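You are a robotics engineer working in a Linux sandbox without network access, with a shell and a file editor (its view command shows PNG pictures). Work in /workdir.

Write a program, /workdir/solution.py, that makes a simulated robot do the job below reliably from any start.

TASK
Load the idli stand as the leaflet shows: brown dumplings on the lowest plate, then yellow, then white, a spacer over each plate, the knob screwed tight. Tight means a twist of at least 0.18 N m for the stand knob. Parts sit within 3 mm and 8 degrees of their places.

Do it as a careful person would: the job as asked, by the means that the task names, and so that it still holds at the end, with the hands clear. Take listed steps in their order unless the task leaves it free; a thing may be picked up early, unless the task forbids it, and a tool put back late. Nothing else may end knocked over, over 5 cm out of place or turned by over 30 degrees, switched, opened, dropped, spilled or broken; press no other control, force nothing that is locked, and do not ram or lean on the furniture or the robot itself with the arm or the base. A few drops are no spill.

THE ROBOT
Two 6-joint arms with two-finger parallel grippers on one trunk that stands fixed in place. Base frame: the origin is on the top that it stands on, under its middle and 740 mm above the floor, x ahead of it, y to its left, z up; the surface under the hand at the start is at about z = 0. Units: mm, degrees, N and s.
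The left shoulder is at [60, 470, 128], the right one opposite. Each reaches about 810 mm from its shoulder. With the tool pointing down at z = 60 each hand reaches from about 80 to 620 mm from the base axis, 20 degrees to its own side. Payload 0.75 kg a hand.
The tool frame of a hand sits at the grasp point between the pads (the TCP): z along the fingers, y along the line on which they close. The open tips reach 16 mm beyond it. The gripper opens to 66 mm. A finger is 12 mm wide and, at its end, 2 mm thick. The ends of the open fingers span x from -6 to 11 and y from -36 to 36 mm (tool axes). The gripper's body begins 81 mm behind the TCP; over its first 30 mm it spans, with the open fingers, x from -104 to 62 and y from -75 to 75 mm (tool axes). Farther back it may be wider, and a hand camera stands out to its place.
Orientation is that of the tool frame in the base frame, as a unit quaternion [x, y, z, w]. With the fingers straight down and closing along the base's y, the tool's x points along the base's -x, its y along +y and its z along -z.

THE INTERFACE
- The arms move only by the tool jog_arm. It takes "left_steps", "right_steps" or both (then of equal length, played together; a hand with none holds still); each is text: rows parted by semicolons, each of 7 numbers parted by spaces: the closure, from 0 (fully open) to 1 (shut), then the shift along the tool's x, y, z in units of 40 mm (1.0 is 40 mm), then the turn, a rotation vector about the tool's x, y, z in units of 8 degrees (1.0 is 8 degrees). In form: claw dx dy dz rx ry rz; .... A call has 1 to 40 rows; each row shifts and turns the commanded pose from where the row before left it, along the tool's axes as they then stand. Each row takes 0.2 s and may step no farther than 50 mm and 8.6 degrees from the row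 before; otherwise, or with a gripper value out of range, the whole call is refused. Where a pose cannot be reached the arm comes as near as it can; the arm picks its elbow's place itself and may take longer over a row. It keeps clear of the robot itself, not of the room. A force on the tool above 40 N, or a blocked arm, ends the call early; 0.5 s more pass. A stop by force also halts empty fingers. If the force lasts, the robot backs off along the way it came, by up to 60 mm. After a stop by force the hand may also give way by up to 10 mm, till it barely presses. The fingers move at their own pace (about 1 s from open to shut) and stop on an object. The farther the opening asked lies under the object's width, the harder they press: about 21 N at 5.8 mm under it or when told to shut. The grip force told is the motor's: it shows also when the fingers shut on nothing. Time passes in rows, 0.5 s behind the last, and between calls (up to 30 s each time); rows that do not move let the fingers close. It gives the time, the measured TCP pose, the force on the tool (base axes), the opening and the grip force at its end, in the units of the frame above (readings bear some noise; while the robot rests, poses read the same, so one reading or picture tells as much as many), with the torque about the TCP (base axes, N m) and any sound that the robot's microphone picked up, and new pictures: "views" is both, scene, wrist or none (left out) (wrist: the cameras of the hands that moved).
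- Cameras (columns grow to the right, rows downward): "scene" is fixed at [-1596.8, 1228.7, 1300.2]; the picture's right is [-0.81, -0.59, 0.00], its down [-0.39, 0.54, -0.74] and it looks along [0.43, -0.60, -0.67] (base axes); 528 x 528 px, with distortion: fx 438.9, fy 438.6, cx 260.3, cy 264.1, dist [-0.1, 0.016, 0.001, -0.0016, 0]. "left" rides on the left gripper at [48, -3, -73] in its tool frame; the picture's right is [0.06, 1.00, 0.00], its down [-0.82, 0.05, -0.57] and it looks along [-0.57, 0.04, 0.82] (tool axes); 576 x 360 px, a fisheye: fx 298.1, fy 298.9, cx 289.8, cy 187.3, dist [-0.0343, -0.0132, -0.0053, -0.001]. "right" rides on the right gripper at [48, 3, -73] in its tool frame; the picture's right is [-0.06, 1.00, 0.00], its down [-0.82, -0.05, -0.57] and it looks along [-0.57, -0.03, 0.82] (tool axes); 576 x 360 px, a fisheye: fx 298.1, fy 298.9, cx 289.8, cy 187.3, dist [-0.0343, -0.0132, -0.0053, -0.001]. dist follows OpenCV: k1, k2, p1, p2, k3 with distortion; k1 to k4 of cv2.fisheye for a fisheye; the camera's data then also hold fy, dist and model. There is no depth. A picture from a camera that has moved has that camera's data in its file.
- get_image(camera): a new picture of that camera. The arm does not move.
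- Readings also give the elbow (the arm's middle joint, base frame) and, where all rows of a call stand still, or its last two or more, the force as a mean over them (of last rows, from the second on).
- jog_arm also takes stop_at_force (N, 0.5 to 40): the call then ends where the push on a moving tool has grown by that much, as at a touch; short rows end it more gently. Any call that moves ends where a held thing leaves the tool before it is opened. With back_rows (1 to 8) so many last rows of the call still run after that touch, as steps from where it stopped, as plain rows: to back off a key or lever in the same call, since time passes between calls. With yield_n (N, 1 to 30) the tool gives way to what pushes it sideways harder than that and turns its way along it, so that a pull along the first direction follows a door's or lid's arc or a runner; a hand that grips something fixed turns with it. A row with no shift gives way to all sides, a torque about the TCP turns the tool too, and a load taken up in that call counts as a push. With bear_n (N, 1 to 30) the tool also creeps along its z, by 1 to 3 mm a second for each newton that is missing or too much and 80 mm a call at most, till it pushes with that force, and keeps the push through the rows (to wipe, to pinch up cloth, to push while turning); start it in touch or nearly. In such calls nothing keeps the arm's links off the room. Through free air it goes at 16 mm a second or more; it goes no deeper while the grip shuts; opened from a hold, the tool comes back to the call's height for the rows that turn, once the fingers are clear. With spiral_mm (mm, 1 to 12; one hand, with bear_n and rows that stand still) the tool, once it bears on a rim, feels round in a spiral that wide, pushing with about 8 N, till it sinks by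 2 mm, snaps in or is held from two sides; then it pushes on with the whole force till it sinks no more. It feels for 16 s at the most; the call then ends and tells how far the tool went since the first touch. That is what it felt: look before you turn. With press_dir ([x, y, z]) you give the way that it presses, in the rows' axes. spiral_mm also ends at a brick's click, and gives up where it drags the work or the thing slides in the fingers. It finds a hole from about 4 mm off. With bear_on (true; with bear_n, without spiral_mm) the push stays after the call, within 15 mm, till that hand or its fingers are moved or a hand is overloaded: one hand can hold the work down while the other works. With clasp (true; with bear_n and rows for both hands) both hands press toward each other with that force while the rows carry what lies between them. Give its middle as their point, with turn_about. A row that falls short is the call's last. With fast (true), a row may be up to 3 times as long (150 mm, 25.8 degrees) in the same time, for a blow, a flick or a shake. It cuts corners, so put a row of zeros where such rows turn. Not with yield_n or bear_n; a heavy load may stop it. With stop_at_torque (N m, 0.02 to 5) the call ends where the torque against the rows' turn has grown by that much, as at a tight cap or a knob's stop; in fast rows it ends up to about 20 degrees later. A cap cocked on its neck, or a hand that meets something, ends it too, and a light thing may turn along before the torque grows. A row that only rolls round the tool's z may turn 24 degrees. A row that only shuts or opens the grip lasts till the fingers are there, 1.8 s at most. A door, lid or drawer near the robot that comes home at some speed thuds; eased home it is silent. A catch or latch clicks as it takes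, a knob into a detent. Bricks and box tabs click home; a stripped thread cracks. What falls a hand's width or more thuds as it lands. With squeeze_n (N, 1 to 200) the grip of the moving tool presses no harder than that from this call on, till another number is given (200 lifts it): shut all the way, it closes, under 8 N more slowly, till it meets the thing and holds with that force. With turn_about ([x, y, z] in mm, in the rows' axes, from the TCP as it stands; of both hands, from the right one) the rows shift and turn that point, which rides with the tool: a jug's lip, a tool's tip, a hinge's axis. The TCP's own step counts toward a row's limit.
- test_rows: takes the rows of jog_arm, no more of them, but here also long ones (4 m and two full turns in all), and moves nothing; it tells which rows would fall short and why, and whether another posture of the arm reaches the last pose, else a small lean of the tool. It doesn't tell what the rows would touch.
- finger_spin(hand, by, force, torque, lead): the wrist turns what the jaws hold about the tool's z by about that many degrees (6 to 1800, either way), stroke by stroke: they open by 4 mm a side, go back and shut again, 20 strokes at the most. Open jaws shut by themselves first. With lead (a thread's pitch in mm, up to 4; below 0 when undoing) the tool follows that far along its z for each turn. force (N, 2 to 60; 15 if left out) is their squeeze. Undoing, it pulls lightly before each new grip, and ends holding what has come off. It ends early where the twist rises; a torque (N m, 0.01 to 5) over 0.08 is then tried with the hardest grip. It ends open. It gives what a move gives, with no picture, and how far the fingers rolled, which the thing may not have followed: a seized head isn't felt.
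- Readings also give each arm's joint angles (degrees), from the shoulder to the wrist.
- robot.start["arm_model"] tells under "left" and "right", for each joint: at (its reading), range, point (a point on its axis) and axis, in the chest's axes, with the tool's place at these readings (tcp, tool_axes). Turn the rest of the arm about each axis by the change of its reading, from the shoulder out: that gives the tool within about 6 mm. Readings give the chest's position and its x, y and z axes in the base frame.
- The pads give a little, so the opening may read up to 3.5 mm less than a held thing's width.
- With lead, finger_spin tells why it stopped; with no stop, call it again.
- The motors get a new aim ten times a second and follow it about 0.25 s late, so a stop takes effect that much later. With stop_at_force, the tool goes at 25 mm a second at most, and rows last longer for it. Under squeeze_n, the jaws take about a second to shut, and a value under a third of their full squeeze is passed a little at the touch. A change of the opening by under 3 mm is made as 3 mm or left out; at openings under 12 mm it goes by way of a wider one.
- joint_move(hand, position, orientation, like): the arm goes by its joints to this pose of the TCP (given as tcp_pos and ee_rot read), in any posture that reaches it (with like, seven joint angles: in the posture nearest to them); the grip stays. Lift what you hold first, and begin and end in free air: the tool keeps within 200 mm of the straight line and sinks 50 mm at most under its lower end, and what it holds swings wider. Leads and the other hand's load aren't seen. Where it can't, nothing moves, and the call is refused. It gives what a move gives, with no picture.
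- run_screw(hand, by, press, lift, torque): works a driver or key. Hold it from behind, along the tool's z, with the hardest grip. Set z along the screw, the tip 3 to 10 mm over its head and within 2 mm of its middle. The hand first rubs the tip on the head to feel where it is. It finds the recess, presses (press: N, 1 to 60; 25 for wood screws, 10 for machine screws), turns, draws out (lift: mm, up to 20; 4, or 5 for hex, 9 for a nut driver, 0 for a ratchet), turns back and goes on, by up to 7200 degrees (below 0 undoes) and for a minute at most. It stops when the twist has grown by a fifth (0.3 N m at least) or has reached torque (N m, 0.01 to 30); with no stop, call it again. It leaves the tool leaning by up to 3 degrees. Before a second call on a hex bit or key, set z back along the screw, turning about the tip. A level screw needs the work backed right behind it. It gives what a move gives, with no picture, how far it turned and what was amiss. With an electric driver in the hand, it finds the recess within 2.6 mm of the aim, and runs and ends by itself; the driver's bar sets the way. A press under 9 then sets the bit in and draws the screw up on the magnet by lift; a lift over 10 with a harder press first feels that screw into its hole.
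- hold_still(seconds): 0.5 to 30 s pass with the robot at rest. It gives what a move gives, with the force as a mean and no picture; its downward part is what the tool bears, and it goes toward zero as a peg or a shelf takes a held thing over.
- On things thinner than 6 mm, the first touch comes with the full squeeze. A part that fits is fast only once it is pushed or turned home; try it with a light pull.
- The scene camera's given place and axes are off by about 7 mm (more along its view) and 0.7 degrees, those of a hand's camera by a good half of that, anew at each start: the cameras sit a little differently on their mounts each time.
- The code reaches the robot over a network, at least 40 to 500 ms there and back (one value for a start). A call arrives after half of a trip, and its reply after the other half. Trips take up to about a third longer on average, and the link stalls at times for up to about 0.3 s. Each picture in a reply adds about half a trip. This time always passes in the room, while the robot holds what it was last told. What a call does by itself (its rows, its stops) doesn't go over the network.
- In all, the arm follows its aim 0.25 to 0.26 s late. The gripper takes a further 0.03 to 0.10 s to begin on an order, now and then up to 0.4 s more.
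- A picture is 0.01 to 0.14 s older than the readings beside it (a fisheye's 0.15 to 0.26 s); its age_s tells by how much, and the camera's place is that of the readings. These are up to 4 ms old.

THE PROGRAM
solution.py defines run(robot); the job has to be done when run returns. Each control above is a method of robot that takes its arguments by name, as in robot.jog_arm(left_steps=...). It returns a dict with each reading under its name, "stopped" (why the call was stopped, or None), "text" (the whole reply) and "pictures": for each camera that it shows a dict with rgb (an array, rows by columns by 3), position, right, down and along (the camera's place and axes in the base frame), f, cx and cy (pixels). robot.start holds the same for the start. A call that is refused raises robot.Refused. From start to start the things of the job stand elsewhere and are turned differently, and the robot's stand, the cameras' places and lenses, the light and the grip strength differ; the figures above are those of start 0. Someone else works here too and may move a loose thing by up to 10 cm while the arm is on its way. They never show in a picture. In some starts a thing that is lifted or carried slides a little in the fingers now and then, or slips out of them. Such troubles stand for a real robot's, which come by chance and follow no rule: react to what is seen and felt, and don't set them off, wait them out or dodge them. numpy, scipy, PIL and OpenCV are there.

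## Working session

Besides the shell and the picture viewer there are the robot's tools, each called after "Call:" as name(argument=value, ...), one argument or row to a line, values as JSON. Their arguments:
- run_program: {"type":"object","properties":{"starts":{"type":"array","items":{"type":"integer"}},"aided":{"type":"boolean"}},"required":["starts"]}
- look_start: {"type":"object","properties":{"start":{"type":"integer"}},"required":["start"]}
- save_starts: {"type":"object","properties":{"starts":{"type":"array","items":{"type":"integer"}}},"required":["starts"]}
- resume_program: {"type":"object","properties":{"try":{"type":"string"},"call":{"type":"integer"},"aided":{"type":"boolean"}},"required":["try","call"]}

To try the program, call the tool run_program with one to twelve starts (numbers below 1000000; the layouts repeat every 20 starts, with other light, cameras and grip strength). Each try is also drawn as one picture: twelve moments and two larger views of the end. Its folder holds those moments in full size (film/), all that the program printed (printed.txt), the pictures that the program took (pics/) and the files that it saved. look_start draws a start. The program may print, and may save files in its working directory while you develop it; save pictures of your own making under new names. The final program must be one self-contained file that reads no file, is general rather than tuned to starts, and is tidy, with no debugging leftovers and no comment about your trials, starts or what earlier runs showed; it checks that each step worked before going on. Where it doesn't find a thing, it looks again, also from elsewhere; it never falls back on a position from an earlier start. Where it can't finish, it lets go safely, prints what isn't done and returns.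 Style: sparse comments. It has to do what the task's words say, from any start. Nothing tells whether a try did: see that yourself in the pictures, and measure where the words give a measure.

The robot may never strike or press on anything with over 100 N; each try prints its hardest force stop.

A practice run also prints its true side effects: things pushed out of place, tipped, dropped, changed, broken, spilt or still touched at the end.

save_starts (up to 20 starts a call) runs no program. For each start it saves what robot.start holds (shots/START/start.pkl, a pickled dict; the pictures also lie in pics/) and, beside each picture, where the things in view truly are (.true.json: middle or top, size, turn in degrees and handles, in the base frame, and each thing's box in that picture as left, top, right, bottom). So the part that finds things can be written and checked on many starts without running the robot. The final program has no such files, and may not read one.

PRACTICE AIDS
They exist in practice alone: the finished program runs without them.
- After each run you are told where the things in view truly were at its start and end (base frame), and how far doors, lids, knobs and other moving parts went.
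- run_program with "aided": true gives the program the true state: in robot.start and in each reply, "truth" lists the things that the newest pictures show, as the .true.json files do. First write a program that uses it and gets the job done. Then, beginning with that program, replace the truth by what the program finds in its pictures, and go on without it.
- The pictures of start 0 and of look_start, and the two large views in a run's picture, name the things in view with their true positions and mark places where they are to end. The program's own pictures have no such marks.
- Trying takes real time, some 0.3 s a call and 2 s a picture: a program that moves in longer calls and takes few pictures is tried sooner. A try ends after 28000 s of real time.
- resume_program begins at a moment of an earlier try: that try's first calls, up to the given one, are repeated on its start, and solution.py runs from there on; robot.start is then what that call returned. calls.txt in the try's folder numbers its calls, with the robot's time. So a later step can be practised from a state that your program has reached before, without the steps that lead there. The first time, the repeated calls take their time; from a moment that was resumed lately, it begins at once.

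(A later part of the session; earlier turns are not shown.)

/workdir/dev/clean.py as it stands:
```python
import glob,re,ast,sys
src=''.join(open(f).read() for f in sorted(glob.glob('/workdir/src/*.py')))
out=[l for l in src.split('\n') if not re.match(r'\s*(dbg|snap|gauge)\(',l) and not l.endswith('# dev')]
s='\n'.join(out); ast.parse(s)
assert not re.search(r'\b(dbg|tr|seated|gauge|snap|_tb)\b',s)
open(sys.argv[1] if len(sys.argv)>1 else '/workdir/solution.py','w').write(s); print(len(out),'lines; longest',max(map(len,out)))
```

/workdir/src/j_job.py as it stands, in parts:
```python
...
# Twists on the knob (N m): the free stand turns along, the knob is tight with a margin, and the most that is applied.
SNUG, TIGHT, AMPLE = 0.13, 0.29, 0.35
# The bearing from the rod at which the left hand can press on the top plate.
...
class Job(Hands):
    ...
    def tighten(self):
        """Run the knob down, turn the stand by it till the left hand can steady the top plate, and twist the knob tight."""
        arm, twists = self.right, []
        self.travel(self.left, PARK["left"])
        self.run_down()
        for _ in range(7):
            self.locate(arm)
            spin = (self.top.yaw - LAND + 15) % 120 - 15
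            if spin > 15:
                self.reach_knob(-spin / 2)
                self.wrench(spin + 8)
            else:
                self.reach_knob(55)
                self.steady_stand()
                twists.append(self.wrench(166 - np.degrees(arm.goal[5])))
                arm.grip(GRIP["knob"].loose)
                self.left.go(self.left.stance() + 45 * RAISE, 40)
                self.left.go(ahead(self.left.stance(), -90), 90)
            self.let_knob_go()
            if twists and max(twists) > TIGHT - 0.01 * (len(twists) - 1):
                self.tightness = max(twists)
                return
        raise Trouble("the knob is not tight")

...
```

```bash
cd /workdir && sed -i 's/SNUG, TIGHT, AMPLE = 0.13, 0.29, 0.35/SNUG, TIGHT, AMPLE = 0.13, 0.31, 0.35/; s/max(twists) > TIGHT - 0.01 \* (len(twists) - 1)/max(twists) > TIGHT - 0.015 * (len(twists) - 1)/' src/j_job.py && grep -n TIGHT src/j_job.py && python3 dev/clean.py && python3 dev/lint.py solution.py; wc solution.py; sed -n 1,420p solution.py
```

```text
10:SNUG, TIGHT, AMPLE = 0.13, 0.31, 0.35
365:            if twists and max(twists) > TIGHT - 0.015 * (len(twists) - 1):
1989 lines; longest 137
unused def run
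unused def add_plate
unused def add_dumpling
unused def add_spacer
unused def add_knob
unused const _
 1988 12095 98598 solution.py
"""Load the idli stand: three plates, each with three dumplings and a spacer, then the knob."""
from collections import namedtuple
from contextlib import suppress
from functools import cached_property

import cv2
import numpy as np
from scipy import ndimage
from scipy.optimize import least_squares
from scipy.spatial import cKDTree
from scipy.spatial.transform import Rotation

UP = np.array([0.0, 0.0, 1.0])
norm = np.linalg.norm


class Trouble(Exception):
    """A step could not be done."""


# ---------------------------------------------------------------- kinematics

SHOULDER = {"left": np.array([60.0, 470.0, 128.0]), "right": np.array([60.0, -470.0, 128.0])}
UPPER, FORE, HAND = 305.94, 300.0, 199.8
Q_LOW = np.radians([-74, -68, 17, -160, 16, -168])
Q_HIGH = np.radians([74, 76, 145, 160, 117, 168])
LEVER = np.array([500.0, 500.0, 400.0, 200.0, 200.0, 90.0])


def turn(axis, angle):
    angle = np.asarray(angle, float)
    i, j = (axis + 1) % 3, (axis + 2) % 3
    R = np.zeros(angle.shape + (3, 3))
    R[..., axis, axis] = 1
    R[..., i, i] = R[..., j, j] = np.cos(angle)
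    R[..., j, i] = np.sin(angle)
    R[..., i, j] = -np.sin(angle)
    return R


def rotvec(v):
    return Rotation.from_rotvec(v).as_matrix()


def facing(heading, pitch):
    """Tool axes with level jaws; a positive pitch points the fingers toward the heading."""
    return turn(2, np.radians(heading)) @ turn(1, np.radians(180.0 - pitch))


def level(heading):
    return np.array([np.cos(np.radians(heading)), np.sin(np.radians(heading)), 0.0])


def bearing(v):
    return np.degrees(np.arctan2(v[1], v[0]))


def wrap(angle, period=360.0):
    return (angle + period / 2) % period - period / 2


def forward(side, q):
    """TCP, tool axes, elbow and wrist for one set of joint angles or for many."""
    q = np.asarray(q)
    R = turn(2, q[..., 0]) @ turn(1, q[..., 1])
    elbow = SHOULDER[side] + UPPER * R[..., 2]
    R = R @ turn(1, q[..., 2])
    wrist = elbow + FORE * R[..., 2]
    R = R @ turn(2, q[..., 3]) @ turn(1, q[..., 4]) @ turn(2, q[..., 5])
    return wrist + HAND * R[..., 2], R, elbow, wrist


def inverse(side, p, R):
    w = np.asarray(p) - HAND * R[..., 2] - SHOULDER[side]
    out = np.hypot(w[..., 0], w[..., 1])
    bend = np.arccos(np.clip((out**2 + w[..., 2]**2 - UPPER**2 - FORE**2) / (2 * UPPER * FORE), -1, 1))
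    lean = np.arctan2(out, w[..., 2]) - np.arctan2(FORE * np.sin(bend), UPPER + FORE * np.cos(bend))
    swing = np.arctan2(w[..., 1], w[..., 0])
    M = np.swapaxes(turn(2, swing) @ turn(1, lean + bend), -1, -2) @ R
    return np.stack([swing, lean, bend, np.arctan2(M[..., 1, 2], M[..., 0, 2]),
                     np.arccos(np.clip(M[..., 2, 2], -1, 1)), np.arctan2(M[..., 2, 1], -M[..., 2, 0])], -1)


# An arm's errors: a small turn before each joint, shift of its base, link lengths and sag under its weight;
# then the shift and turn of its camera on the mount, the picture's centre and the focal length (per cent).
DOUBT = np.array([0.5, 0.5, 0.7, 0.25, 0.35, 0.05, 0.25, 0.35, 0.25, 0.15, 0.05, 2.5, 0.15, 2.0, 0.05, 0.15, 0.05, 2.5,
                  3.5, 3.5, 2.0, 1.0, 1.0, 0.4, 0.4, 3.5, 3.5, 3.5, 0.35, 0.35, 0.2, 1.2, 1.2, 0.15])


def true_pose(side, q, errors):
    """Where the tool truly is when the joints read q."""
    q = np.array(q, float)
    q[..., 1] += np.radians(errors[23]) * np.sin(q[..., 1])
    q[..., 2] += np.radians(errors[24]) * (np.sin(q[..., 1] + q[..., 2]) - 0.8)
    skews = rotvec(np.radians(errors[:18]).reshape(6, 3))
    p, R = SHOULDER[side] + errors[18:21], np.eye(3)
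    for k, (axis, length) in enumerate(zip((2, 1, 1, 2, 1, 2), (0, UPPER + errors[21], FORE + errors[22], 0, 0, HAND))):
        R = R @ skews[k] @ turn(axis, q[..., k])
        p = p + length * R[..., 2]
    return p, R


def joint_room(q):
    """Degrees left to the nearest joint limit."""
    return np.degrees(np.minimum(q - Q_LOW, Q_HIGH - q).min(-1))


# ---------------------------------------------------------------- arms

FULL_OPEN = 66.1
RAISE = np.array([0, 0, 1.0, 0, 0])
FRICTION = np.radians([0.24, 0.48, 0.36, 0.03, 0.02, 0.16])


class Arm:
    """One arm. A stance is the tool's true x, y, z, heading and pitch, with the jaws level."""

    def __init__(self, robot, side):
        self.robot, self.side = robot, side
        self.errors = np.zeros(len(DOUBT))
        self.closure, self.hold, self.barred = 0.0, None, []
        self.note(robot.start)
        self.restart()

    def note(self, reply):
        self.reply = reply
        self.read_p = np.array(reply[self.side + "_tcp_pos"], float)
        self.read_R = Rotation.from_quat(reply[self.side + "_ee_rot"]).as_matrix()
        self.q = inverse(self.side, self.read_p, self.read_R)
        self.width = float(reply[self.side + "_gripper_width"])

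    def restart(self):
        self.command, self.goal, self.way = self.q, self.q, np.zeros(6)

    def pose(self, q=None):
        return true_pose(self.side, self.q if q is None else q, self.errors)

    def joints(self, stances):
        """The joint readings at which the tool truly has these stances."""
        stances = np.asarray(stances, float)
        q = ideal = inverse(self.side, stances[..., :3], facing(stances[..., 3], stances[..., 4]))
        for _ in range(4):
            q = q + wrap(ideal - inverse(self.side, *self.pose(q)), 2 * np.pi)
        return q

    def stance(self):
        p, R = self.pose(self.goal)
        swing = np.degrees(self.goal[0])
        heading = swing + wrap(bearing(R[:, 1]) - 90 - swing)
        return np.r_[p, heading, np.degrees(np.arctan2(R[:, 2] @ level(heading), -R[2, 2]))]

    def line(self, start, end):
        return self.joints(np.linspace(start, end, int(norm((end - start) * [1, 1, 1, 2.5, 2.5]) / 9) + 2))

    def steps(self, commands):
        p, R = forward(self.side, commands)[:2]
        back = np.swapaxes(R[:-1], 1, 2)
        shifts = np.einsum("nij,nj->ni", back, np.diff(p, axis=0))
        return np.c_[shifts / 40, Rotation.from_matrix(back @ R[1:]).as_rotvec(degrees=True) / 8]

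    def send(self, commands, **options):
        """Play joint commands as rows of tool steps."""
        commands = np.vstack([self.command, commands])
        steps = self.steps(commands)
        pieces = (np.maximum(norm(steps[:, :3], axis=1) / 1.2, norm(steps[:, 3:], axis=1) / 1.03) + 1).astype(int)
        commands = np.vstack([np.linspace(a, b, n + 1)[1:] for a, b, n in zip(commands, commands[1:], pieces)])
        for first in range(0, len(commands), 40):
            part = np.vstack([self.command, commands[first:first + 40]])
            rows = "; ".join(" ".join("%.5f" % v for v in (self.closure, *step)) for step in self.steps(part))
            self.note(self.robot.jog_arm(**{self.side + "_steps": rows}, **options))
            self.command = part[-1]
            short = any(key.startswith(self.side + " hand out of reach") for key in self.reply)
            if self.reply["stopped"] or short:
                reason = self.reply["stopped"] or "out of reach"
                if short or "arm on" in reason:
                    self.barred.append(self.q)
                self.note(self.robot.hold_still(seconds=0.5))
                self.restart()
                raise Trouble("the %s hand was stopped: %s" % (self.side, reason))

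    def follow(self, path, speed):
        """Run along joint waypoints, easing in and out and leading each joint by its friction."""
        path = np.vstack([self.goal, path])
        steps = self.steps(path)
        length = np.r_[0, np.cumsum(np.maximum(40 * norm(steps[:, :3], axis=1), 40 * norm(steps[:, 3:], axis=1)) + 1e-6)]
        count = int(np.ceil(length[-1] / (0.2 * speed))) + 2
        pace = np.minimum(np.minimum(np.arange(1, count + 1) / 2, np.arange(count, 0, -1) / 2.5), 1)
        at = np.cumsum(pace) / pace.sum() * length[-1]
        points = np.stack([np.interp(at, length, path[:, j]) for j in range(6)], 1)
        ways = np.clip(np.diff(np.vstack([path[0], points]), axis=0) * LEVER / 0.05, -1, 1)
        self.goal, self.way = path[-1], ways[-1]
        self.send(points + FRICTION * ways)

    def go(self, stance, speed=100.0, free=True):
        path = self.line(self.stance(), np.array(stance, float))[1:]
        if np.abs(np.diff(np.vstack([self.goal, path]), axis=0)).max() > 0.6 or path[-1, 2] < 0.15:
            raise Trouble("the %s arm can't make a straight move" % self.side)
        self.follow(path, speed)
        if free:
            self.learn(np.abs(self.way) > 0.9, 0.5)

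    def learn(self, moved, gain):
        """The commanded pose and the load aren't told: infer their offset from where the joints came to rest."""
        lag = self.q - self.command
        self.command = self.command + gain * np.where(moved, lag + FRICTION * self.way, lag - np.clip(lag, -FRICTION, FRICTION))

    def miss(self):
        return self.pose()[0] - self.pose(self.goal)[0]

    def settle(self, tolerance, slack=1.0):
        """Work the joints through their friction till the tool is at the goal; its height may be off by the slack."""
        stance = self.stance()
        for k in range(11):
            self.goal = self.joints(stance + np.clip(self.pose()[0][2] - stance[2], -slack, slack) * RAISE)
            if norm(self.miss()) < tolerance * (1 + 0.1 * k) and norm(self.pose()[1] - self.pose(self.goal)[1]) < 0.022:
                return
            error = self.goal - self.q
            active = np.abs(error) * LEVER > 0.5 * tolerance
            self.way = np.where(active, np.sign(error), 0)
            self.send((self.goal + FRICTION * self.way)[None])
            self.learn(active, 0.4)

    def roll(self, angle):
        """Turn the wrist alone; gives the twist about the vertical that it then feels."""
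        step = np.radians([0, 0, 0, 0, 0, angle])
        self.goal = self.goal + step
        self.send(self.command + np.linspace(0 * step, step, int(abs(angle) / 8.2) + 2)[1:])
        return self.reply[self.side + "_moment"][2]

    def grip(self, opening, squeeze=200):
        self.closure = float(np.clip(1 - opening / FULL_OPEN, 0, 1))
        self.send(self.command[None], squeeze_n=squeeze)

    def look(self):
        self.note(self.robot.hold_still(seconds=0.5))
        return View(self, self.robot.get_image(camera=self.side)["pictures"][self.side])


# ---------------------------------------------------------------- pictures

def slab(*corners):
    return np.array([(x, y, z) for x, ys, z in corners for y in ys], float)


FINGERTIP = slab((7.8, (0.4, 1.6), 16), (-2.5, (0.4, 1.6), 16), (12.1, (2.9, 12.5), -6), (-10, (2.6, 9.4), -6))
FINGER = [slab((7.8, (0.4, 1.6), 16), (-2.5, (0.4, 1.6), 16), (16.4, (5.4, 23.4), -28), (-27, (7.6, 27), -56)),
          slab((16.4, (5.4, 23.4), -28), (26.1, (7, 30), -45.6), (21.2, (7, 36), -58.7), (-27, (7.6, 27), -56), (-6, (4, 40), -75))]


class View:
    """A hand camera's picture, with the geometry to go between pixels and the base frame."""

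    def __init__(self, arm, picture):
        self.arm, self.q, self.width = arm, arm.q, arm.width
        self.given_focal = np.array([picture["f"], picture["fy"]], float)
        self.middle = np.array([picture["cx"], picture["cy"]], float)
        self.dist = np.array(picture["dist"], float)
        axes = Rotation.from_matrix(np.stack([picture["right"], picture["down"], picture["along"]], 1)).as_matrix()
        self.mount_p = arm.read_R.T @ (np.array(picture["position"], float) - arm.read_p)
        self.mount_R = arm.read_R.T @ axes
        r, g, b = cv2.split(np.log(np.asarray(picture["rgb"], np.float32)[..., :3] + 16))
        self.image = cv2.merge([(r + g + b) / 3, r - g, b - g])
        self.update()

    def update(self):
        errors = self.arm.errors
        self.tool_p, self.tool_R = self.arm.pose(self.q)
        self.p = self.tool_p + self.tool_R @ (self.mount_p + errors[25:28])
        self.R = self.tool_R @ rotvec(np.radians(errors[28:31])) @ self.mount_R
        self.centre, self.focal = self.middle + errors[31:33], self.given_focal * (1 + errors[33] / 100)
        self.__dict__.pop("clear", None)

    def bend(self, angle):
        a = angle * angle
        return 1 + a * (self.dist[0] + a * (self.dist[1] + a * (self.dist[2] + a * self.dist[3])))

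    def lens(self, local):
        r = np.hypot(local[..., 0], local[..., 1]) + 1e-9
        angle = np.minimum(np.arctan2(r, local[..., 2]), 1.5)
        return local[..., :2] * (angle * self.bend(angle) / r)[..., None]

    def project(self, points):
        return self.centre + self.focal * self.lens((np.asarray(points, float) - self.p) @ self.R)

    def rays(self, pixels):
        xy = (np.asarray(pixels, float) - self.centre) / self.focal
        r = angle = norm(xy, axis=-1) + 1e-9
        for _ in range(8):
            angle = r / self.bend(angle)
        return np.concatenate([xy * (np.sin(angle) / r)[..., None], np.cos(angle)[..., None]], -1) @ self.R.T

    def on_level(self, pixels, z):
        rays = self.rays(pixels)
        return self.p + rays * ((z - self.p[2]) / np.minimum(rays[..., 2:], -0.02))

    def both_fingers(self, pieces):
        return [(piece + [0, self.width / 2, 0]) * [1, sign, 1] for piece in pieces for sign in (1, -1)]

    @cached_property
    def clear(self):
        """Where the picture is free of the fingers."""
        clear = np.zeros(self.image.shape[:2], np.uint8)
        cv2.circle(clear, tuple(int(v) for v in self.middle), 286, 1, -1)
        for piece in self.both_fingers(FINGER):
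            points = outline(self, Thing("finger", self.tool_p, self.tool_R), [piece], 240)[0]
            cv2.fillPoly(clear, [np.int32(self.project(points).round())], 0)
        return cv2.erode(clear, np.ones((7, 7), np.uint8), borderValue=0).astype(np.float32)

    def hide(self, things):
        """Count what these things cover as unseen."""
        for thing in things:
            pixels = np.int32(self.project(outline(self, thing, OUTLINE[thing.kind][:1])[0]).round())
            cv2.fillPoly(self.clear, [pixels], 0)
            cv2.polylines(self.clear, [pixels], True, 0, 11)
        return self

    def pick(self, pixels, image=None):
        """The picture's values at these pixels, and whether each is in free view."""
        flat = np.clip(pixels, -9, 999).astype(np.float32).reshape(-1, 2)
        count = len(flat)
        flat = np.pad(flat, ((0, -count % 256), (0, 0))).reshape(-1, 256, 2)
        image = self.image if image is None else image
        values = cv2.remap(image, flat, None, cv2.INTER_LINEAR, borderMode=cv2.BORDER_REPLICATE)
        seen = cv2.remap(self.clear, flat, None, cv2.INTER_LINEAR) > 0.99
        shape = pixels.shape[:-1]
        return values.reshape(flat.size // 2, -1)[:count].reshape(shape + (-1,)), seen.ravel()[:count].reshape(shape)

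    def sample(self, points):
        return self.pick(self.project(points))

    def edges(self, blur):
        """The colour gradient's structure tensor: xx - yy, 2 xy and xx + yy."""
        smooth = cv2.GaussianBlur(self.image, (0, 0), blur) * np.float32([1.0, 1.6, 0.8])
        dx, dy = cv2.Sobel(smooth, -1, 1, 0) * (blur / 8), cv2.Sobel(smooth, -1, 0, 1) * (blur / 8)
        xx, xy, yy = (dx * dx).sum(2), (dx * dy).sum(2), (dy * dy).sum(2)
        return cv2.merge([xx - yy, 2 * xy, xx + yy])

    @cached_property
    def fine_edges(self):
        return self.edges(0.9)

    @cached_property
    def edge_ways(self):
        tensor = cv2.GaussianBlur(self.edges(1.2), (0, 0), 1.2)
        return tensor[..., :2] / (tensor[..., 2:] + 0.03**2)

    @cached_property
    def line_ways(self):
        smooth = cv2.GaussianBlur(self.image[..., 0], (0, 0), 1.1)
        xx, yy, xy = (cv2.Sobel(smooth, -1, i, j) / 4 for i, j in ((2, 0), (0, 2), (1, 1)))
        tensor = cv2.GaussianBlur(cv2.merge([(xx - yy) * (xx + yy), 2 * xy * (xx + yy), xx * xx + yy * yy + 2 * xy * xy]), (0, 0), 1.5)
        return tensor[..., :2] / (tensor[..., 2:] + 0.004**2)

    @cached_property
    def spots(self):
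        """Pixels and strengths of small dark blobs."""
        layers = []
        for blur in (1.0, 1.5, 2.2, 3.3, 5.0):
            smooth = cv2.GaussianBlur(self.image[..., 0], (0, 0), blur)
            xx, yy, xy = (cv2.Sobel(smooth, -1, i, j) / 4 for i, j in ((2, 0), (0, 2), (1, 1)))
            layers.append(((xx + yy) / 2 - np.hypot((xx - yy) / 2, xy)) * blur**2)
        layers = np.array(layers)
        best = layers.max(0)
        v, u = np.nonzero((best == cv2.dilate(best, np.ones((5, 5)))) & (best > 0.04) & (self.clear > 0))
        k = layers[:, v, u].argmax(0)
        top = best[v, u]
        shift = [np.clip((a - b) / (2 * (a + b - 2 * top) - 1e-9), -1, 1)
                 for a, b in ((layers[k, v, u - 1], layers[k, v, u + 1]), (layers[k, v - 1, u], layers[k, v + 1, u]))]
        return np.c_[u + shift[0], v + shift[1]], top


# ---------------------------------------------------------------- finding things

def circle(radius, z=0.0, count=48, start=0.0):
    a = np.radians(start) + np.arange(count) * 2 * np.pi / count
    return np.c_[radius * np.cos(a), radius * np.sin(a), np.full(count, float(z))]


def lathe(*profile):
    return np.vstack([circle(radius, z) for z, radius in profile])


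# Each thing's frame has its origin in the middle of its foot. Outlines are lists of convex point sets.
TRAY_FLOOR = 4.0
SHEET, HUB_TOP = 12.0, 28.0
WELLS = circle(41, 2.8, 3, 60)
HOLES = np.vstack([np.array([(48, 0, SHEET), (66, 0, SHEET), (58, 10, SHEET), (58, -10, SHEET)]) @ turn(2, a).T
                   for a in np.radians([0, 120, 240])])
ROD_TOP = 184.0
REACH = 40
MIDDLE = {"plate": 23.0, "hub": 23.0, "dumpling": 14.0, "spacer": 11.0, "knob": 15.0, "stand": 0.0}
OUTLINE = {
    "plate": [lathe((SHEET, 9), (HUB_TOP, 9)), circle(9, HUB_TOP), circle(4.4, HUB_TOP), circle(76, SHEET, 96),
              *(circle(30, SHEET) + well * [1, 1, 0] for well in WELLS), *(circle(2, 0, 12) + hole for hole in HOLES)],
    "dumpling": [lathe((0, 11), (3, 15), (8, 17.6), (13, 18.3), (19, 17), (25, 13), (31, 6.5), (36.5, 1.5))],
    "spacer": [lathe((0, 9.5), (22, 9.5)), circle(9.5, 22), circle(5.5, 22)],
    "knob": [np.vstack([circle(16, 8, 8), circle(16, 22, 8)]), circle(15.5, 22.5, 8)],
    "stand": [lathe((0, 60), (3, 60)), lathe((30, 4), (170, 4))],
}
UNDERSIDE = {"spacer": [circle(9.5), circle(5.5)], "knob": [lathe((0, 9), (8, 9)), circle(4.5)]}
PLEATS = lathe((6, 17), (10, 18.2), (14, 18.3), (18, 17.3), (22, 15.3), (26, 12), (30, 7.6), (33, 4.6))
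# The small things: the radius of a ball like each, how plain its ring has to be, and the tilts at which it lies if it falls.
Small = namedtuple("Small", "radius ring tilts")
SMALL = {"dumpling": Small(17.8, 0.58, [128]), "spacer": Small(11.5, 0.42, [90]), "knob": Small(14.5, 0.5, [90, 180])}


class Thing:
    def __init__(self, kind, p, R=None, score=0.0):
        self.kind, self.p, self.score = kind, np.array(p, float), score
        self.R = np.eye(3) if R is None else R
        self.shade, self.seen = np.zeros(3), 1.0
        self.doubtful, self.troubles, self.turns, self.well = False, 0, 0, None

    @property
    def yaw(self):
        return bearing(self.R[:, 0])

    @property
    def tilt(self):
        return np.degrees(np.arccos(np.clip(self.R[2, 2], -1, 1)))
```

```bash
cd /workdir && cp solution.py tmp/final_v2.py
```

```text
(no output)
```

Call:
run_program(
  starts=[300,301,302,303,304,305,306,307,308,309],
)

```text
start 300: the program ran to its end; ended at 1174 s after 777 calls; force stops 0; side effects: none; picture: runs/045_start300/film.png
truly, at the start (base frame, mm): idli stand middle [298.0, -39.0, 92.0], turned -98.0 degrees; idli plate middle [249.0, 163.0, 18.0], turned -90.0 degrees; brass spacer middle [417.0, -178.0, 15.0], turned -89.0 degrees; brown dumpling middle [210.0, -199.0, 23.0], turned -89.0 degrees; brown dumpling middle [280.0, -272.0, 23.0], turned -89.0 degrees; brown dumpling middle [350.0, -346.0, 23.0], turned -89.0 degrees; idli plate middle [249.0, 327.0, 18.0], turned -90.0 degrees; brass spacer middle [417.0, -233.0, 15.0], turned -89.0 degrees; yellow dumpling middle [279.0, -197.0, 23.0], turned -89.0 degrees; yellow dumpling middle [349.0, -271.0, 23.0], turned -89.0 degrees; yellow dumpling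 middle [212.0, -348.0, 23.0], turned -89.0 degrees; idli plate middle [391.0, 245.0, 18.0], turned -90.0 degrees; brass spacer middle [418.0, -288.0, 15.0], turned -89.0 degrees; white dumpling middle [348.0, -196.0, 23.0], turned -89.0 degrees; white dumpling middle [211.0, -274.0, 23.0], turned -89.0 degrees; white dumpling middle [281.0, -347.0, 23.0], turned -89.0 degrees
truly, at the end (base frame, mm): idli stand middle [300.0, -67.0, 92.0], turned -112.0 degrees; idli plate middle [300.0, -66.0, 34.0], turned -13.0 degrees; brown dumpling middle [272.0, -38.0, 41.0], turned -39.0 degrees; idli plate middle [300.0, -67.0, 134.0], turned -12.0 degrees; yellow dumpling middle [310.0, -28.0, 91.0], turned 137.0 degrees; idli plate middle [300.0, -67.0, 84.0], turned -72.0 degrees; brass spacer middle [300.0, -67.0, 159.0], turned -111.0 degrees; white dumpling middle [339.0, -55.0, 141.0], turned -68.0 degrees; white dumpling middle [270.0, -39.0, 141.0], turned -159.0 degrees; white dumpling middle [291.0, -108.0, 141.0], turned -58.0 degrees; stand knob middle [300.0, -67.0, 181.0], turned 149.0 degrees; blue tray middle [313.0, -272.0, 7.0], turned -89.0 degrees; green tray middle [320.0, 245.0, 7.0], turned -90.0 degrees; leaflet middle [571.0, -35.0, 133.0], turned -90.0 degrees
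The stand is loaded, and its knob is tightened with 0.33 N m.

start 301: the program ran to its end; ended at 1192 s after 842 calls; force stops 0; side effects: none; picture: runs/045_start301/film.png
truly, at the start (base frame, mm): idli stand middle [352.0, -76.0, 92.0], turned -105.0 degrees; idli plate middle [299.0, 113.0, 18.0], turned -90.0 degrees; brown dumpling middle [268.0, -250.0, 23.0], turned -90.0 degrees; brown dumpling middle [337.0, -325.0, 23.0], turned -90.0 degrees; brown dumpling middle [406.0, -400.0, 23.0], turned -90.0 degrees; idli plate middle [299.0, 277.0, 18.0], turned -90.0 degrees; yellow dumpling middle [337.0, -250.0, 23.0], turned -90.0 degrees; yellow dumpling middle [406.0, -325.0, 23.0], turned -90.0 degrees; yellow dumpling middle [268.0, -400.0, 23.0], turned -90.0 degrees; idli plate middle [441.0, 195.0, 18.0], turned -90.0 degrees; brass spacer middle [475.0, -343.0, 15.0], turned -90.0 degrees; white dumpling middle [406.0, -250.0, 23.0], turned -90.0 degrees; white dumpling middle [268.0, -325.0, 23.0], turned -90.0 degrees; white dumpling middle [337.0, -400.0, 23.0], turned -90.0 degrees; stand knob middle [475.0, -408.0, 16.0], turned -90.0 degrees; green tray middle [370.0, 195.0, 7.0], turned -90.0 degrees
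truly, at the end (base frame, mm): idli stand middle [341.0, -97.0, 92.0], turned -114.0 degrees; idli plate middle [341.0, -97.0, 34.0], turned -10.0 degrees; brown dumpling middle [310.0, -70.0, 41.0], turned -33.0 degrees; brown dumpling middle [333.0, -137.0, 41.0], turned -179.0 degrees; idli plate middle [340.0, -97.0, 134.0], turned -9.0 degrees; yellow dumpling middle [349.0, -57.0, 91.0], turned 151.0 degrees; yellow dumpling middle [373.0, -122.0, 91.0], turned -49.0 degrees; idli plate middle [341.0, -97.0, 84.0], turned -70.0 degrees; brass spacer middle [340.0, -97.0, 159.0], turned -135.0 degrees; white dumpling middle [377.0, -82.0, 141.0], turned -97.0 degrees; white dumpling middle [310.0, -72.0, 141.0], turned -137.0 degrees; white dumpling middle [334.0, -137.0, 141.0], turned -45.0 degrees; stand knob middle [341.0, -97.0, 181.0], turned 179.0 degrees; blue tray middle [370.0, -325.0, 7.0], turned -90.0 degrees; green tray middle [370.0, 195.0, 7.0], turned -90.0 degrees; yellow tray middle [205.0, 690.0, 18.0], turned -90.0 degrees
Setback: the dumpling beside it is new there
The stand is loaded, and its knob is tightened with 0.36 N m.

start 302: the program ran to its end; ended at 1306 s after 782 calls; force stops 0; side effects: none; picture: runs/045_start302/film.png
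truly, at the start (base frame, mm): idli stand middle [354.0, 32.0, 92.0], turned -103.0 degrees; idli plate middle [299.0, 213.0, 18.0], turned -90.0 degrees; brass spacer middle [475.0, -133.0, 15.0], turned -90.0 degrees; brown dumpling middle [268.0, -150.0, 23.0], turned -90.0 degrees; brown dumpling middle [337.0, -225.0, 23.0], turned -90.0 degrees; brown dumpling middle [406.0, -300.0, 23.0], turned -90.0 degrees; idli plate middle [299.0, 377.0, 18.0], turned -90.0 degrees; brass spacer middle [475.0, -188.0, 15.0], turned -90.0 degrees; yellow dumpling middle [337.0, -150.0, 23.0], turned -90.0 degrees; yellow dumpling middle [406.0, -225.0, 23.0], turned -90.0 degrees; yellow dumpling middle [268.0, -300.0, 23.0], turned -90.0 degrees; idli plate middle [441.0, 295.0, 18.0], turned -90.0 degrees; brass spacer middle [475.0, -243.0, 15.0], turned -90.0 degrees; white dumpling middle [406.0, -150.0, 23.0], turned -90.0 degrees; white dumpling middle [268.0, -225.0, 23.0], turned -90.0 degrees; white dumpling middle [337.0, -300.0, 23.0], turned -90.0 degrees
truly, at the end (base frame, mm): idli plate middle [291.0, -29.0, 34.0], turned -119.0 degrees; brown dumpling middle [255.0, -8.0, 41.0], turned 100.0 degrees; idli plate middle [291.0, -29.0, 134.0], turned -116.0 degrees; yellow dumpling middle [290.0, 12.0, 91.0], turned 173.0 degrees; idli plate middle [291.0, -29.0, 84.0], turned 63.0 degrees; brass spacer middle [291.0, -29.0, 159.0], turned -156.0 degrees; white dumpling middle [325.0, -6.0, 141.0], turned -114.0 degrees; white dumpling middle [293.0, -69.0, 141.0], turned 157.0 degrees; white dumpling middle [255.0, -12.0, 141.0], turned -129.0 degrees; stand knob middle [291.0, -28.0, 181.0], turned -165.0 degrees; green tray middle [370.0, 295.0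, 7.0], turned -90.0 degrees; blue tray middle [370.0, -225.0, 7.0], turned -90.0 degrees
The stand is loaded, and its knob is tightened with 0.35 N m.

start 303: the program ran to its end; ended at 1467 s after 818 calls; force stops 0; side effects: none; picture: runs/045_start303/film.png
truly, at the start (base frame, mm): idli stand middle [400.0, -3.0, 92.0], turned -71.0 degrees; idli plate middle [302.0, 184.0, 18.0], turned -89.0 degrees; brown dumpling middle [268.0, -150.0, 23.0], turned -90.0 degrees; brown dumpling middle [337.0, -225.0, 23.0], turned -90.0 degrees; brown dumpling middle [406.0, -300.0, 23.0], turned -90.0 degrees; idli plate middle [299.0, 348.0, 18.0], turned -89.0 degrees; brass spacer middle [475.0, -188.0, 15.0], turned -90.0 degrees; yellow dumpling middle [337.0, -150.0, 23.0], turned -90.0 degrees; yellow dumpling middle [406.0, -225.0, 23.0], turned -90.0 degrees; yellow dumpling middle [268.0, -300.0, 23.0], turned -90.0 degrees; idli plate middle [442.0, 268.0, 18.0], turned -89.0 degrees; brass spacer middle [475.0, -243.0, 15.0], turned -90.0 degrees; white dumpling middle [406.0, -150.0, 23.0], turned -90.0 degrees; white dumpling middle [268.0, -225.0, 23.0], turned -90.0 degrees; white dumpling middle [337.0, -300.0, 23.0], turned -90.0 degrees; stand knob middle [475.0, -308.0, 16.0], turned -90.0 degrees
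truly, at the end (base frame, mm): idli stand middle [293.0, -30.0, 92.0], turned -71.0 degrees; idli plate middle [294.0, -30.0, 34.0], turned 15.0 degrees; idli plate middle [293.0, -30.0, 134.0], turned 13.0 degrees; yellow dumpling middle [284.0, 9.0, 91.0], turned 61.0 degrees; idli plate middle [293.0, -30.0, 84.0], turned -46.0 degrees; brass spacer middle [294.0, -30.0, 159.0], turned -97.0 degrees; white dumpling middle [322.0, -2.0, 141.0], turned -102.0 degrees; white dumpling middle [253.0, -17.0, 141.0], turned -136.0 degrees; white dumpling middle [302.0, -70.0, 142.0], turned -35.0 degrees; stand knob middle [274.0, 19.0, 147.0], turned -75.0 degrees; green tray middle [371.0, 267.0, 7.0], turned -89.0 degrees; blue tray middle [370.0, -225.0, 7.0], turned -90.0 degrees
Setback: the knob was missed by the fingers
Setback: the knob is not on the rod
Setback: the fallen knob can't be taken
Setback: the fallen knob can't be taken
Setback: the fallen knob can't be taken
Setback: the fallen knob can't be taken
Setback: the fallen knob can't be taken
Setback: the fallen knob can't be taken
Setback: the fallen knob can't be taken
Setback: the fallen knob can't be taken
Setback: the fallen knob can't be taken
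Setback: the fallen knob can't be taken
Setback: the fallen knob can't be taken
Setback: the fallen knob can't be taken
Setback: the fallen knob can't be taken
Setback: the fallen knob can't be taken
Setback: the fallen knob can't be taken
Setback: the fallen knob can't be taken
Not done: knob, tightening the knob, the last check.

start 304: the program ran to its end; ended at 1304 s after 789 calls; force stops 0; side effects: none; picture: runs/045_start304/film.png
truly, at the start (base frame, mm): idli stand middle [318.0, -15.0, 92.0], turned -101.0 degrees; idli plate middle [249.0, 213.0, 18.0], turned -90.0 degrees; brass spacer middle [418.0, -135.0, 15.0], turned -88.0 degrees; brown dumpling middle [212.0, -159.0, 23.0], turned -88.0 degrees; brown dumpling middle [283.0, -232.0, 23.0], turned -88.0 degrees; brown dumpling middle [354.0, -304.0, 23.0], turned -88.0 degrees; idli plate middle [249.0, 377.0, 18.0], turned -90.0 degrees; brass spacer middle [420.0, -190.0, 15.0], turned -88.0 degrees; yellow dumpling middle [281.0, -157.0, 23.0], turned -88.0 degrees; yellow dumpling middle [352.0, -229.0, 23.0], turned -88.0 degrees; yellow dumpling middle [216.0, -309.0, 23.0], turned -88.0 degrees; idli plate middle [391.0, 295.0, 18.0], turned -90.0 degrees; brass spacer middle [422.0, -245.0, 15.0], turned -88.0 degrees; white dumpling middle [350.0, -154.0, 23.0], turned -88.0 degrees; white dumpling middle [214.0, -234.0, 23.0], turned -88.0 degrees; white dumpling middle [285.0, -306.0, 23.0], turned -88.0 degrees
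truly, at the end (base frame, mm): idli stand middle [289.0, -39.0, 92.0], turned -155.0 degrees; idli plate middle [289.0, -40.0, 34.0], turned -115.0 degrees; brown dumpling middle [322.0, -16.0, 41.0], turned -139.0 degrees; brown dumpling middle [252.0, -23.0, 41.0], turned 152.0 degrees; idli plate middle [289.0, -39.0, 134.0], turned -117.0 degrees; yellow dumpling middle [285.0, 0.0, 91.0], turned 161.0 degrees; yellow dumpling middle [256.0, -62.0, 91.0], turned 159.0 degrees; idli plate middle [289.0, -40.0, 84.0], turned 65.0 degrees; brass spacer middle [289.0, -39.0, 159.0], turned -149.0 degrees; white dumpling middle [324.0, -16.0, 141.0], turned -131.0 degrees; white dumpling middle [292.0, -79.0, 141.0], turned 150.0 degrees; white dumpling middle [253.0, -19.0, 141.0], turned -136.0 degrees; stand knob middle [289.0, -39.0, 181.0], turned -157.0 degrees; green tray middle [320.0, 295.0, 7.0], turned -90.0 degrees; blue tray middle [316.0, -231.0, 7.0], turned -88.0 degrees
The stand is loaded, and its knob is tightened with 0.35 N m.

start 305: the program ran to its end; ended at 1156 s after 840 calls; force stops 0; side effects: none; picture: runs/045_start305/film.png
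truly, at the start (base frame, mm): idli stand middle [327.0, -14.0, 92.0], turned -101.0 degrees; idli plate middle [299.0, 213.0, 18.0], turned -90.0 degrees; brass spacer middle [466.0, -142.0, 15.0], turned -88.0 degrees; brown dumpling middle [259.0, -167.0, 23.0], turned -88.0 degrees; brown dumpling middle [331.0, -239.0, 23.0], turned -88.0 degrees; brown dumpling middle [403.0, -311.0, 23.0], turned -88.0 degrees; idli plate middle [299.0, 377.0, 18.0], turned -90.0 degrees; brass spacer middle [468.0, -196.0, 15.0], turned -88.0 degrees; yellow dumpling middle [328.0, -164.0, 23.0], turned -88.0 degrees; yellow dumpling middle [400.0, -236.0, 23.0], turned -88.0 degrees; yellow dumpling middle [265.0, -317.0, 23.0], turned -88.0 degrees; idli plate middle [441.0, 295.0, 18.0], turned -90.0 degrees; brass spacer middle [470.0, -251.0, 15.0], turned -88.0 degrees; white dumpling middle [397.0, -161.0, 23.0], turned -88.0 degrees; white dumpling middle [262.0, -242.0, 23.0], turned -88.0 degrees; white dumpling middle [334.0, -314.0, 23.0], turned -88.0 degrees
truly, at the end (base frame, mm): idli stand middle [287.0, -48.0, 92.0], turned 128.0 degrees; idli plate middle [286.0, -47.0, 34.0], turned -131.0 degrees; brown dumpling middle [255.0, -21.0, 41.0], turned 85.0 degrees; idli plate middle [286.0, -48.0, 134.0], turned -132.0 degrees; yellow dumpling middle [294.0, -7.0, 91.0], turned 148.0 degrees; idli plate middle [286.0, -48.0, 84.0], turned 169.0 degrees; brass spacer middle [287.0, -48.0, 159.0], turned 133.0 degrees; white dumpling middle [277.0, -88.0, 141.0], turned 105.0 degrees; white dumpling middle [324.0, -35.0, 141.0], turned 84.0 degrees; white dumpling middle [256.0, -20.0, 141.0], turned 180.0 degrees; stand knob middle [287.0, -48.0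, 181.0], turned 118.0 degrees; green tray middle [370.0, 295.0, 7.0], turned -90.0 degrees; blue tray middle [364.0, -238.0, 7.0], turned -88.0 degrees
The stand is loaded, and its knob is tightened with 0.37 N m.

start 306: the program ran to its end; ended at 1559 s after 929 calls; force stops 0; side effects: dumpling ragi0 broken; picture: runs/045_start306/film.png
truly, at the start (base frame, mm): idli stand middle [309.0, 34.0, 92.0], turned -89.0 degrees; idli plate middle [251.0, 201.0, 18.0], turned -89.0 degrees; brass spacer middle [425.0, -133.0, 15.0], turned -90.0 degrees; brown dumpling middle [218.0, -150.0, 23.0], turned -90.0 degrees; brown dumpling middle [287.0, -225.0, 23.0], turned -90.0 degrees; brown dumpling middle [356.0, -300.0, 23.0], turned -90.0 degrees; idli plate middle [248.0, 365.0, 18.0], turned -89.0 degrees; brass spacer middle [425.0, -188.0, 15.0], turned -90.0 degrees; yellow dumpling middle [287.0, -150.0, 23.0], turned -90.0 degrees; yellow dumpling middle [356.0, -225.0, 23.0], turned -90.0 degrees; yellow dumpling middle [218.0, -300.0, 23.0], turned -90.0 degrees; idli plate middle [391.0, 286.0, 18.0], turned -89.0 degrees; brass spacer middle [425.0, -243.0, 15.0], turned -90.0 degrees; white dumpling middle [356.0, -150.0, 23.0], turned -90.0 degrees; white dumpling middle [218.0, -225.0, 23.0], turned -90.0 degrees; white dumpling middle [287.0, -300.0, 23.0], turned -90.0 degrees
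truly, at the end (base frame, mm): idli stand middle [290.0, -28.0, 92.0], turned -112.0 degrees; idli plate middle [290.0, -28.0, 34.0], turned -6.0 degrees; brown dumpling middle [257.0, -4.0, 41.0], turned -32.0 degrees; idli plate middle [290.0, -28.0, 134.0], turned -7.0 degrees; yellow dumpling middle [296.0, 12.0, 92.0], turned 151.0 degrees; idli plate middle [290.0, -28.0, 84.0], turned -66.0 degrees; brass spacer middle [290.0, -28.0, 159.0], turned -118.0 degrees; white dumpling middle [329.0, -12.0, 142.0], turned -126.0 degrees; white dumpling middle [258.0, -3.0, 141.0], turned -170.0 degrees; white dumpling middle [285.0, -69.0, 141.0], turned -69.0 degrees; stand knob middle [290.0, -28.0, 181.0], turned -145.0 degrees; green tray middle [320.0, 284.0, 7.0], turned -89.0 degrees; blue tray middle [319.0, -225.0, 7.0], turned -90.0 degrees
Setback: the dumpling was missed by the fingers
The stand is loaded, and its knob is tightened with 0.35 N m.

start 307: the program ran to its end; ended at 1117 s after 776 calls; force stops 0; side effects: none; picture: runs/045_start307/film.png
truly, at the start (base frame, mm): idli stand middle [308.0, -72.0, 92.0], turned -87.0 degrees; idli plate middle [249.0, 113.0, 18.0], turned -90.0 degrees; brown dumpling middle [216.0, -249.0, 23.0], turned -90.0 degrees; brown dumpling middle [285.0, -324.0, 23.0], turned -90.0 degrees; brown dumpling middle [355.0, -398.0, 23.0], turned -90.0 degrees; idli plate middle [249.0, 277.0, 18.0], turned -90.0 degrees; brass spacer middle [423.0, -286.0, 15.0], turned -90.0 degrees; yellow dumpling middle [285.0, -249.0, 23.0], turned -90.0 degrees; yellow dumpling middle [354.0, -323.0, 23.0], turned -90.0 degrees; yellow dumpling middle [217.0, -399.0, 23.0], turned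 -90.0 degrees; idli plate middle [391.0, 195.0, 18.0], turned -90.0 degrees; brass spacer middle [423.0, -341.0, 15.0], turned -90.0 degrees; white dumpling middle [354.0, -248.0, 23.0], turned -90.0 degrees; white dumpling middle [216.0, -324.0, 23.0], turned -90.0 degrees; white dumpling middle [286.0, -399.0, 23.0], turned -90.0 degrees; stand knob middle [424.0, -406.0, 16.0], turned -90.0 degrees
truly, at the end (base frame, mm): idli stand middle [311.0, -80.0, 92.0], turned -95.0 degrees; idli plate middle [312.0, -81.0, 34.0], turned -8.0 degrees; brown dumpling middle [280.0, -56.0, 41.0], turned -35.0 degrees; idli plate middle [311.0, -80.0, 134.0], turned -7.0 degrees; yellow dumpling middle [318.0, -41.0, 91.0], turned 143.0 degrees; yellow dumpling middle [344.0, -106.0, 91.0], turned 4.0 degrees; idli plate middle [312.0, -80.0, 84.0], turned -68.0 degrees; brass spacer middle [311.0, -80.0, 159.0], turned -123.0 degrees; white dumpling middle [349.0, -65.0, 141.0], turned -93.0 degrees; white dumpling middle [279.0, -55.0, 141.0], turned -154.0 degrees; white dumpling middle [305.0, -120.0, 141.0], turned -43.0 degrees; stand knob middle [311.0, -80.0, 181.0], turned -155.0 degrees; blue tray middle [318.0, -324.0, 7.0], turned -90.0 degrees; green tray middle [320.0, 195.0, 7.0], turned -90.0 degrees; leaflet middle [571.0, -85.0, 133.0], turned -90.0 degrees; yellow tray middle [155.0, 690.0, 18.0], turned -90.0 degrees
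Setback: the dumpling was missed by the fingers
The stand is loaded, and its knob is tightened with 0.36 N m.

start 308: the program ran to its end; ended at 1205 s after 816 calls; force stops 0; side effects: none; picture: runs/045_start308/film.png
truly, at the start (base frame, mm): idli stand middle [327.0, -74.0, 92.0], turned -88.0 degrees; idli plate middle [249.0, 113.0, 18.0], turned -90.0 degrees; brass spacer middle [425.0, -233.0, 15.0], turned -90.0 degrees; brown dumpling middle [218.0, -250.0, 23.0], turned -90.0 degrees; brown dumpling middle [287.0, -325.0, 23.0], turned -90.0 degrees; brown dumpling middle [356.0, -400.0, 23.0], turned -90.0 degrees; idli plate middle [249.0, 277.0, 18.0], turned -90.0 degrees; brass spacer middle [425.0, -288.0, 15.0], turned -90.0 degrees; yellow dumpling middle [287.0, -250.0, 23.0], turned -90.0 degrees; yellow dumpling middle [356.0, -325.0, 23.0], turned -90.0 degrees; yellow dumpling middle [218.0, -400.0, 23.0], turned -90.0 degrees; idli plate middle [391.0, 195.0, 18.0], turned -90.0 degrees; white dumpling middle [356.0, -250.0, 23.0], turned -90.0 degrees; white dumpling middle [218.0, -325.0, 23.0], turned -90.0 degrees; white dumpling middle [287.0, -400.0, 23.0], turned -90.0 degrees; stand knob middle [425.0, -408.0, 16.0], turned -90.0 degrees
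truly, at the end (base frame, mm): idli stand middle [326.0, -79.0, 92.0], turned -135.0 degrees; idli plate middle [326.0, -79.0, 34.0], turned -1.0 degrees; brown dumpling middle [290.0, -58.0, 41.0], turned 5.0 degrees; idli plate middle [326.0, -79.0, 134.0], turned -4.0 degrees; yellow dumpling middle [360.0, -99.0, 91.0], turned -3.0 degrees; yellow dumpling middle [328.0, -38.0, 91.0], turned 173.0 degrees; idli plate middle [326.0, -78.0, 84.0], turned 58.0 degrees; brass spacer middle [325.0, -79.0, 159.0], turned -167.0 degrees; white dumpling middle [362.0, -62.0, 141.0], turned -120.0 degrees; white dumpling middle [324.0, -119.0, 141.0], turned 160.0 degrees; white dumpling middle [291.0, -56.0, 141.0], turned -119.0 degrees; stand knob middle [326.0, -79.0, 181.0], turned 145.0 degrees; blue tray middle [320.0, -325.0, 7.0], turned -90.0 degrees; green tray middle [320.0, 195.0, 7.0], turned -90.0 degrees; leaflet middle [571.0, -85.0, 133.0], turned -90.0 degrees; yellow tray middle [155.0, 690.0, 18.0], turned -90.0 degrees
The stand is loaded, and its knob is tightened with 0.38 N m.

start 309: the program ran to its end; ended at 1199 s after 765 calls; force stops 0; side effects: none; picture: runs/045_start309/film.png
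truly, at the start (base frame, mm): idli stand middle [319.0, -24.0, 92.0], turned -109.0 degrees; idli plate middle [249.0, 163.0, 18.0], turned -90.0 degrees; brown dumpling middle [218.0, -200.0, 23.0], turned -90.0 degrees; brown dumpling middle [287.0, -275.0, 23.0], turned -90.0 degrees; brown dumpling middle [356.0, -350.0, 23.0], turned -90.0 degrees; idli plate middle [249.0, 327.0, 18.0], turned -90.0 degrees; brass spacer middle [425.0, -238.0, 15.0], turned -90.0 degrees; yellow dumpling middle [287.0, -200.0, 23.0], turned -90.0 degrees; yellow dumpling middle [356.0, -275.0, 23.0], turned -90.0 degrees; yellow dumpling middle [218.0, -350.0, 23.0], turned -90.0 degrees; idli plate middle [391.0, 245.0, 18.0], turned -90.0 degrees; brass spacer middle [425.0, -293.0, 15.0], turned -90.0 degrees; white dumpling middle [356.0, -200.0, 23.0], turned -90.0 degrees; white dumpling middle [218.0, -275.0, 23.0], turned -90.0 degrees; white dumpling middle [287.0, -350.0, 23.0], turned -90.0 degrees; stand knob middle [425.0, -358.0, 16.0], turned -90.0 degrees
truly, at the end (base frame, mm): idli stand middle [304.0, -67.0, 92.0], turned -126.0 degrees; idli plate middle [303.0, -67.0, 34.0], turned -19.0 degrees; brown dumpling middle [277.0, -36.0, 41.0], turned -44.0 degrees; idli plate middle [303.0, -67.0, 134.0], turned -20.0 degrees; yellow dumpling middle [319.0, -29.0, 91.0], turned 131.0 degrees; yellow dumpling middle [263.0, -73.0, 91.0], turned 162.0 degrees; idli plate middle [304.0, -67.0, 84.0], turned -80.0 degrees; brass spacer middle [304.0, -66.0, 159.0], turned -116.0 degrees; white dumpling middle [345.0, -60.0, 141.0], turned -32.0 degrees; white dumpling middle [277.0, -36.0, 141.0], turned -170.0 degrees; white dumpling middle [291.0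, -105.0, 141.0], turned -68.0 degrees; stand knob middle [304.0, -67.0, 181.0], turned 155.0 degrees; blue tray middle [320.0, -275.0, 7.0], turned -90.0 degrees; green tray middle [320.0, 245.0, 7.0], turned -90.0 degrees; leaflet middle [571.0, -35.0, 133.0], turned -90.0 degrees
The stand is loaded, and its knob is tightened with 0.35 N m.
```

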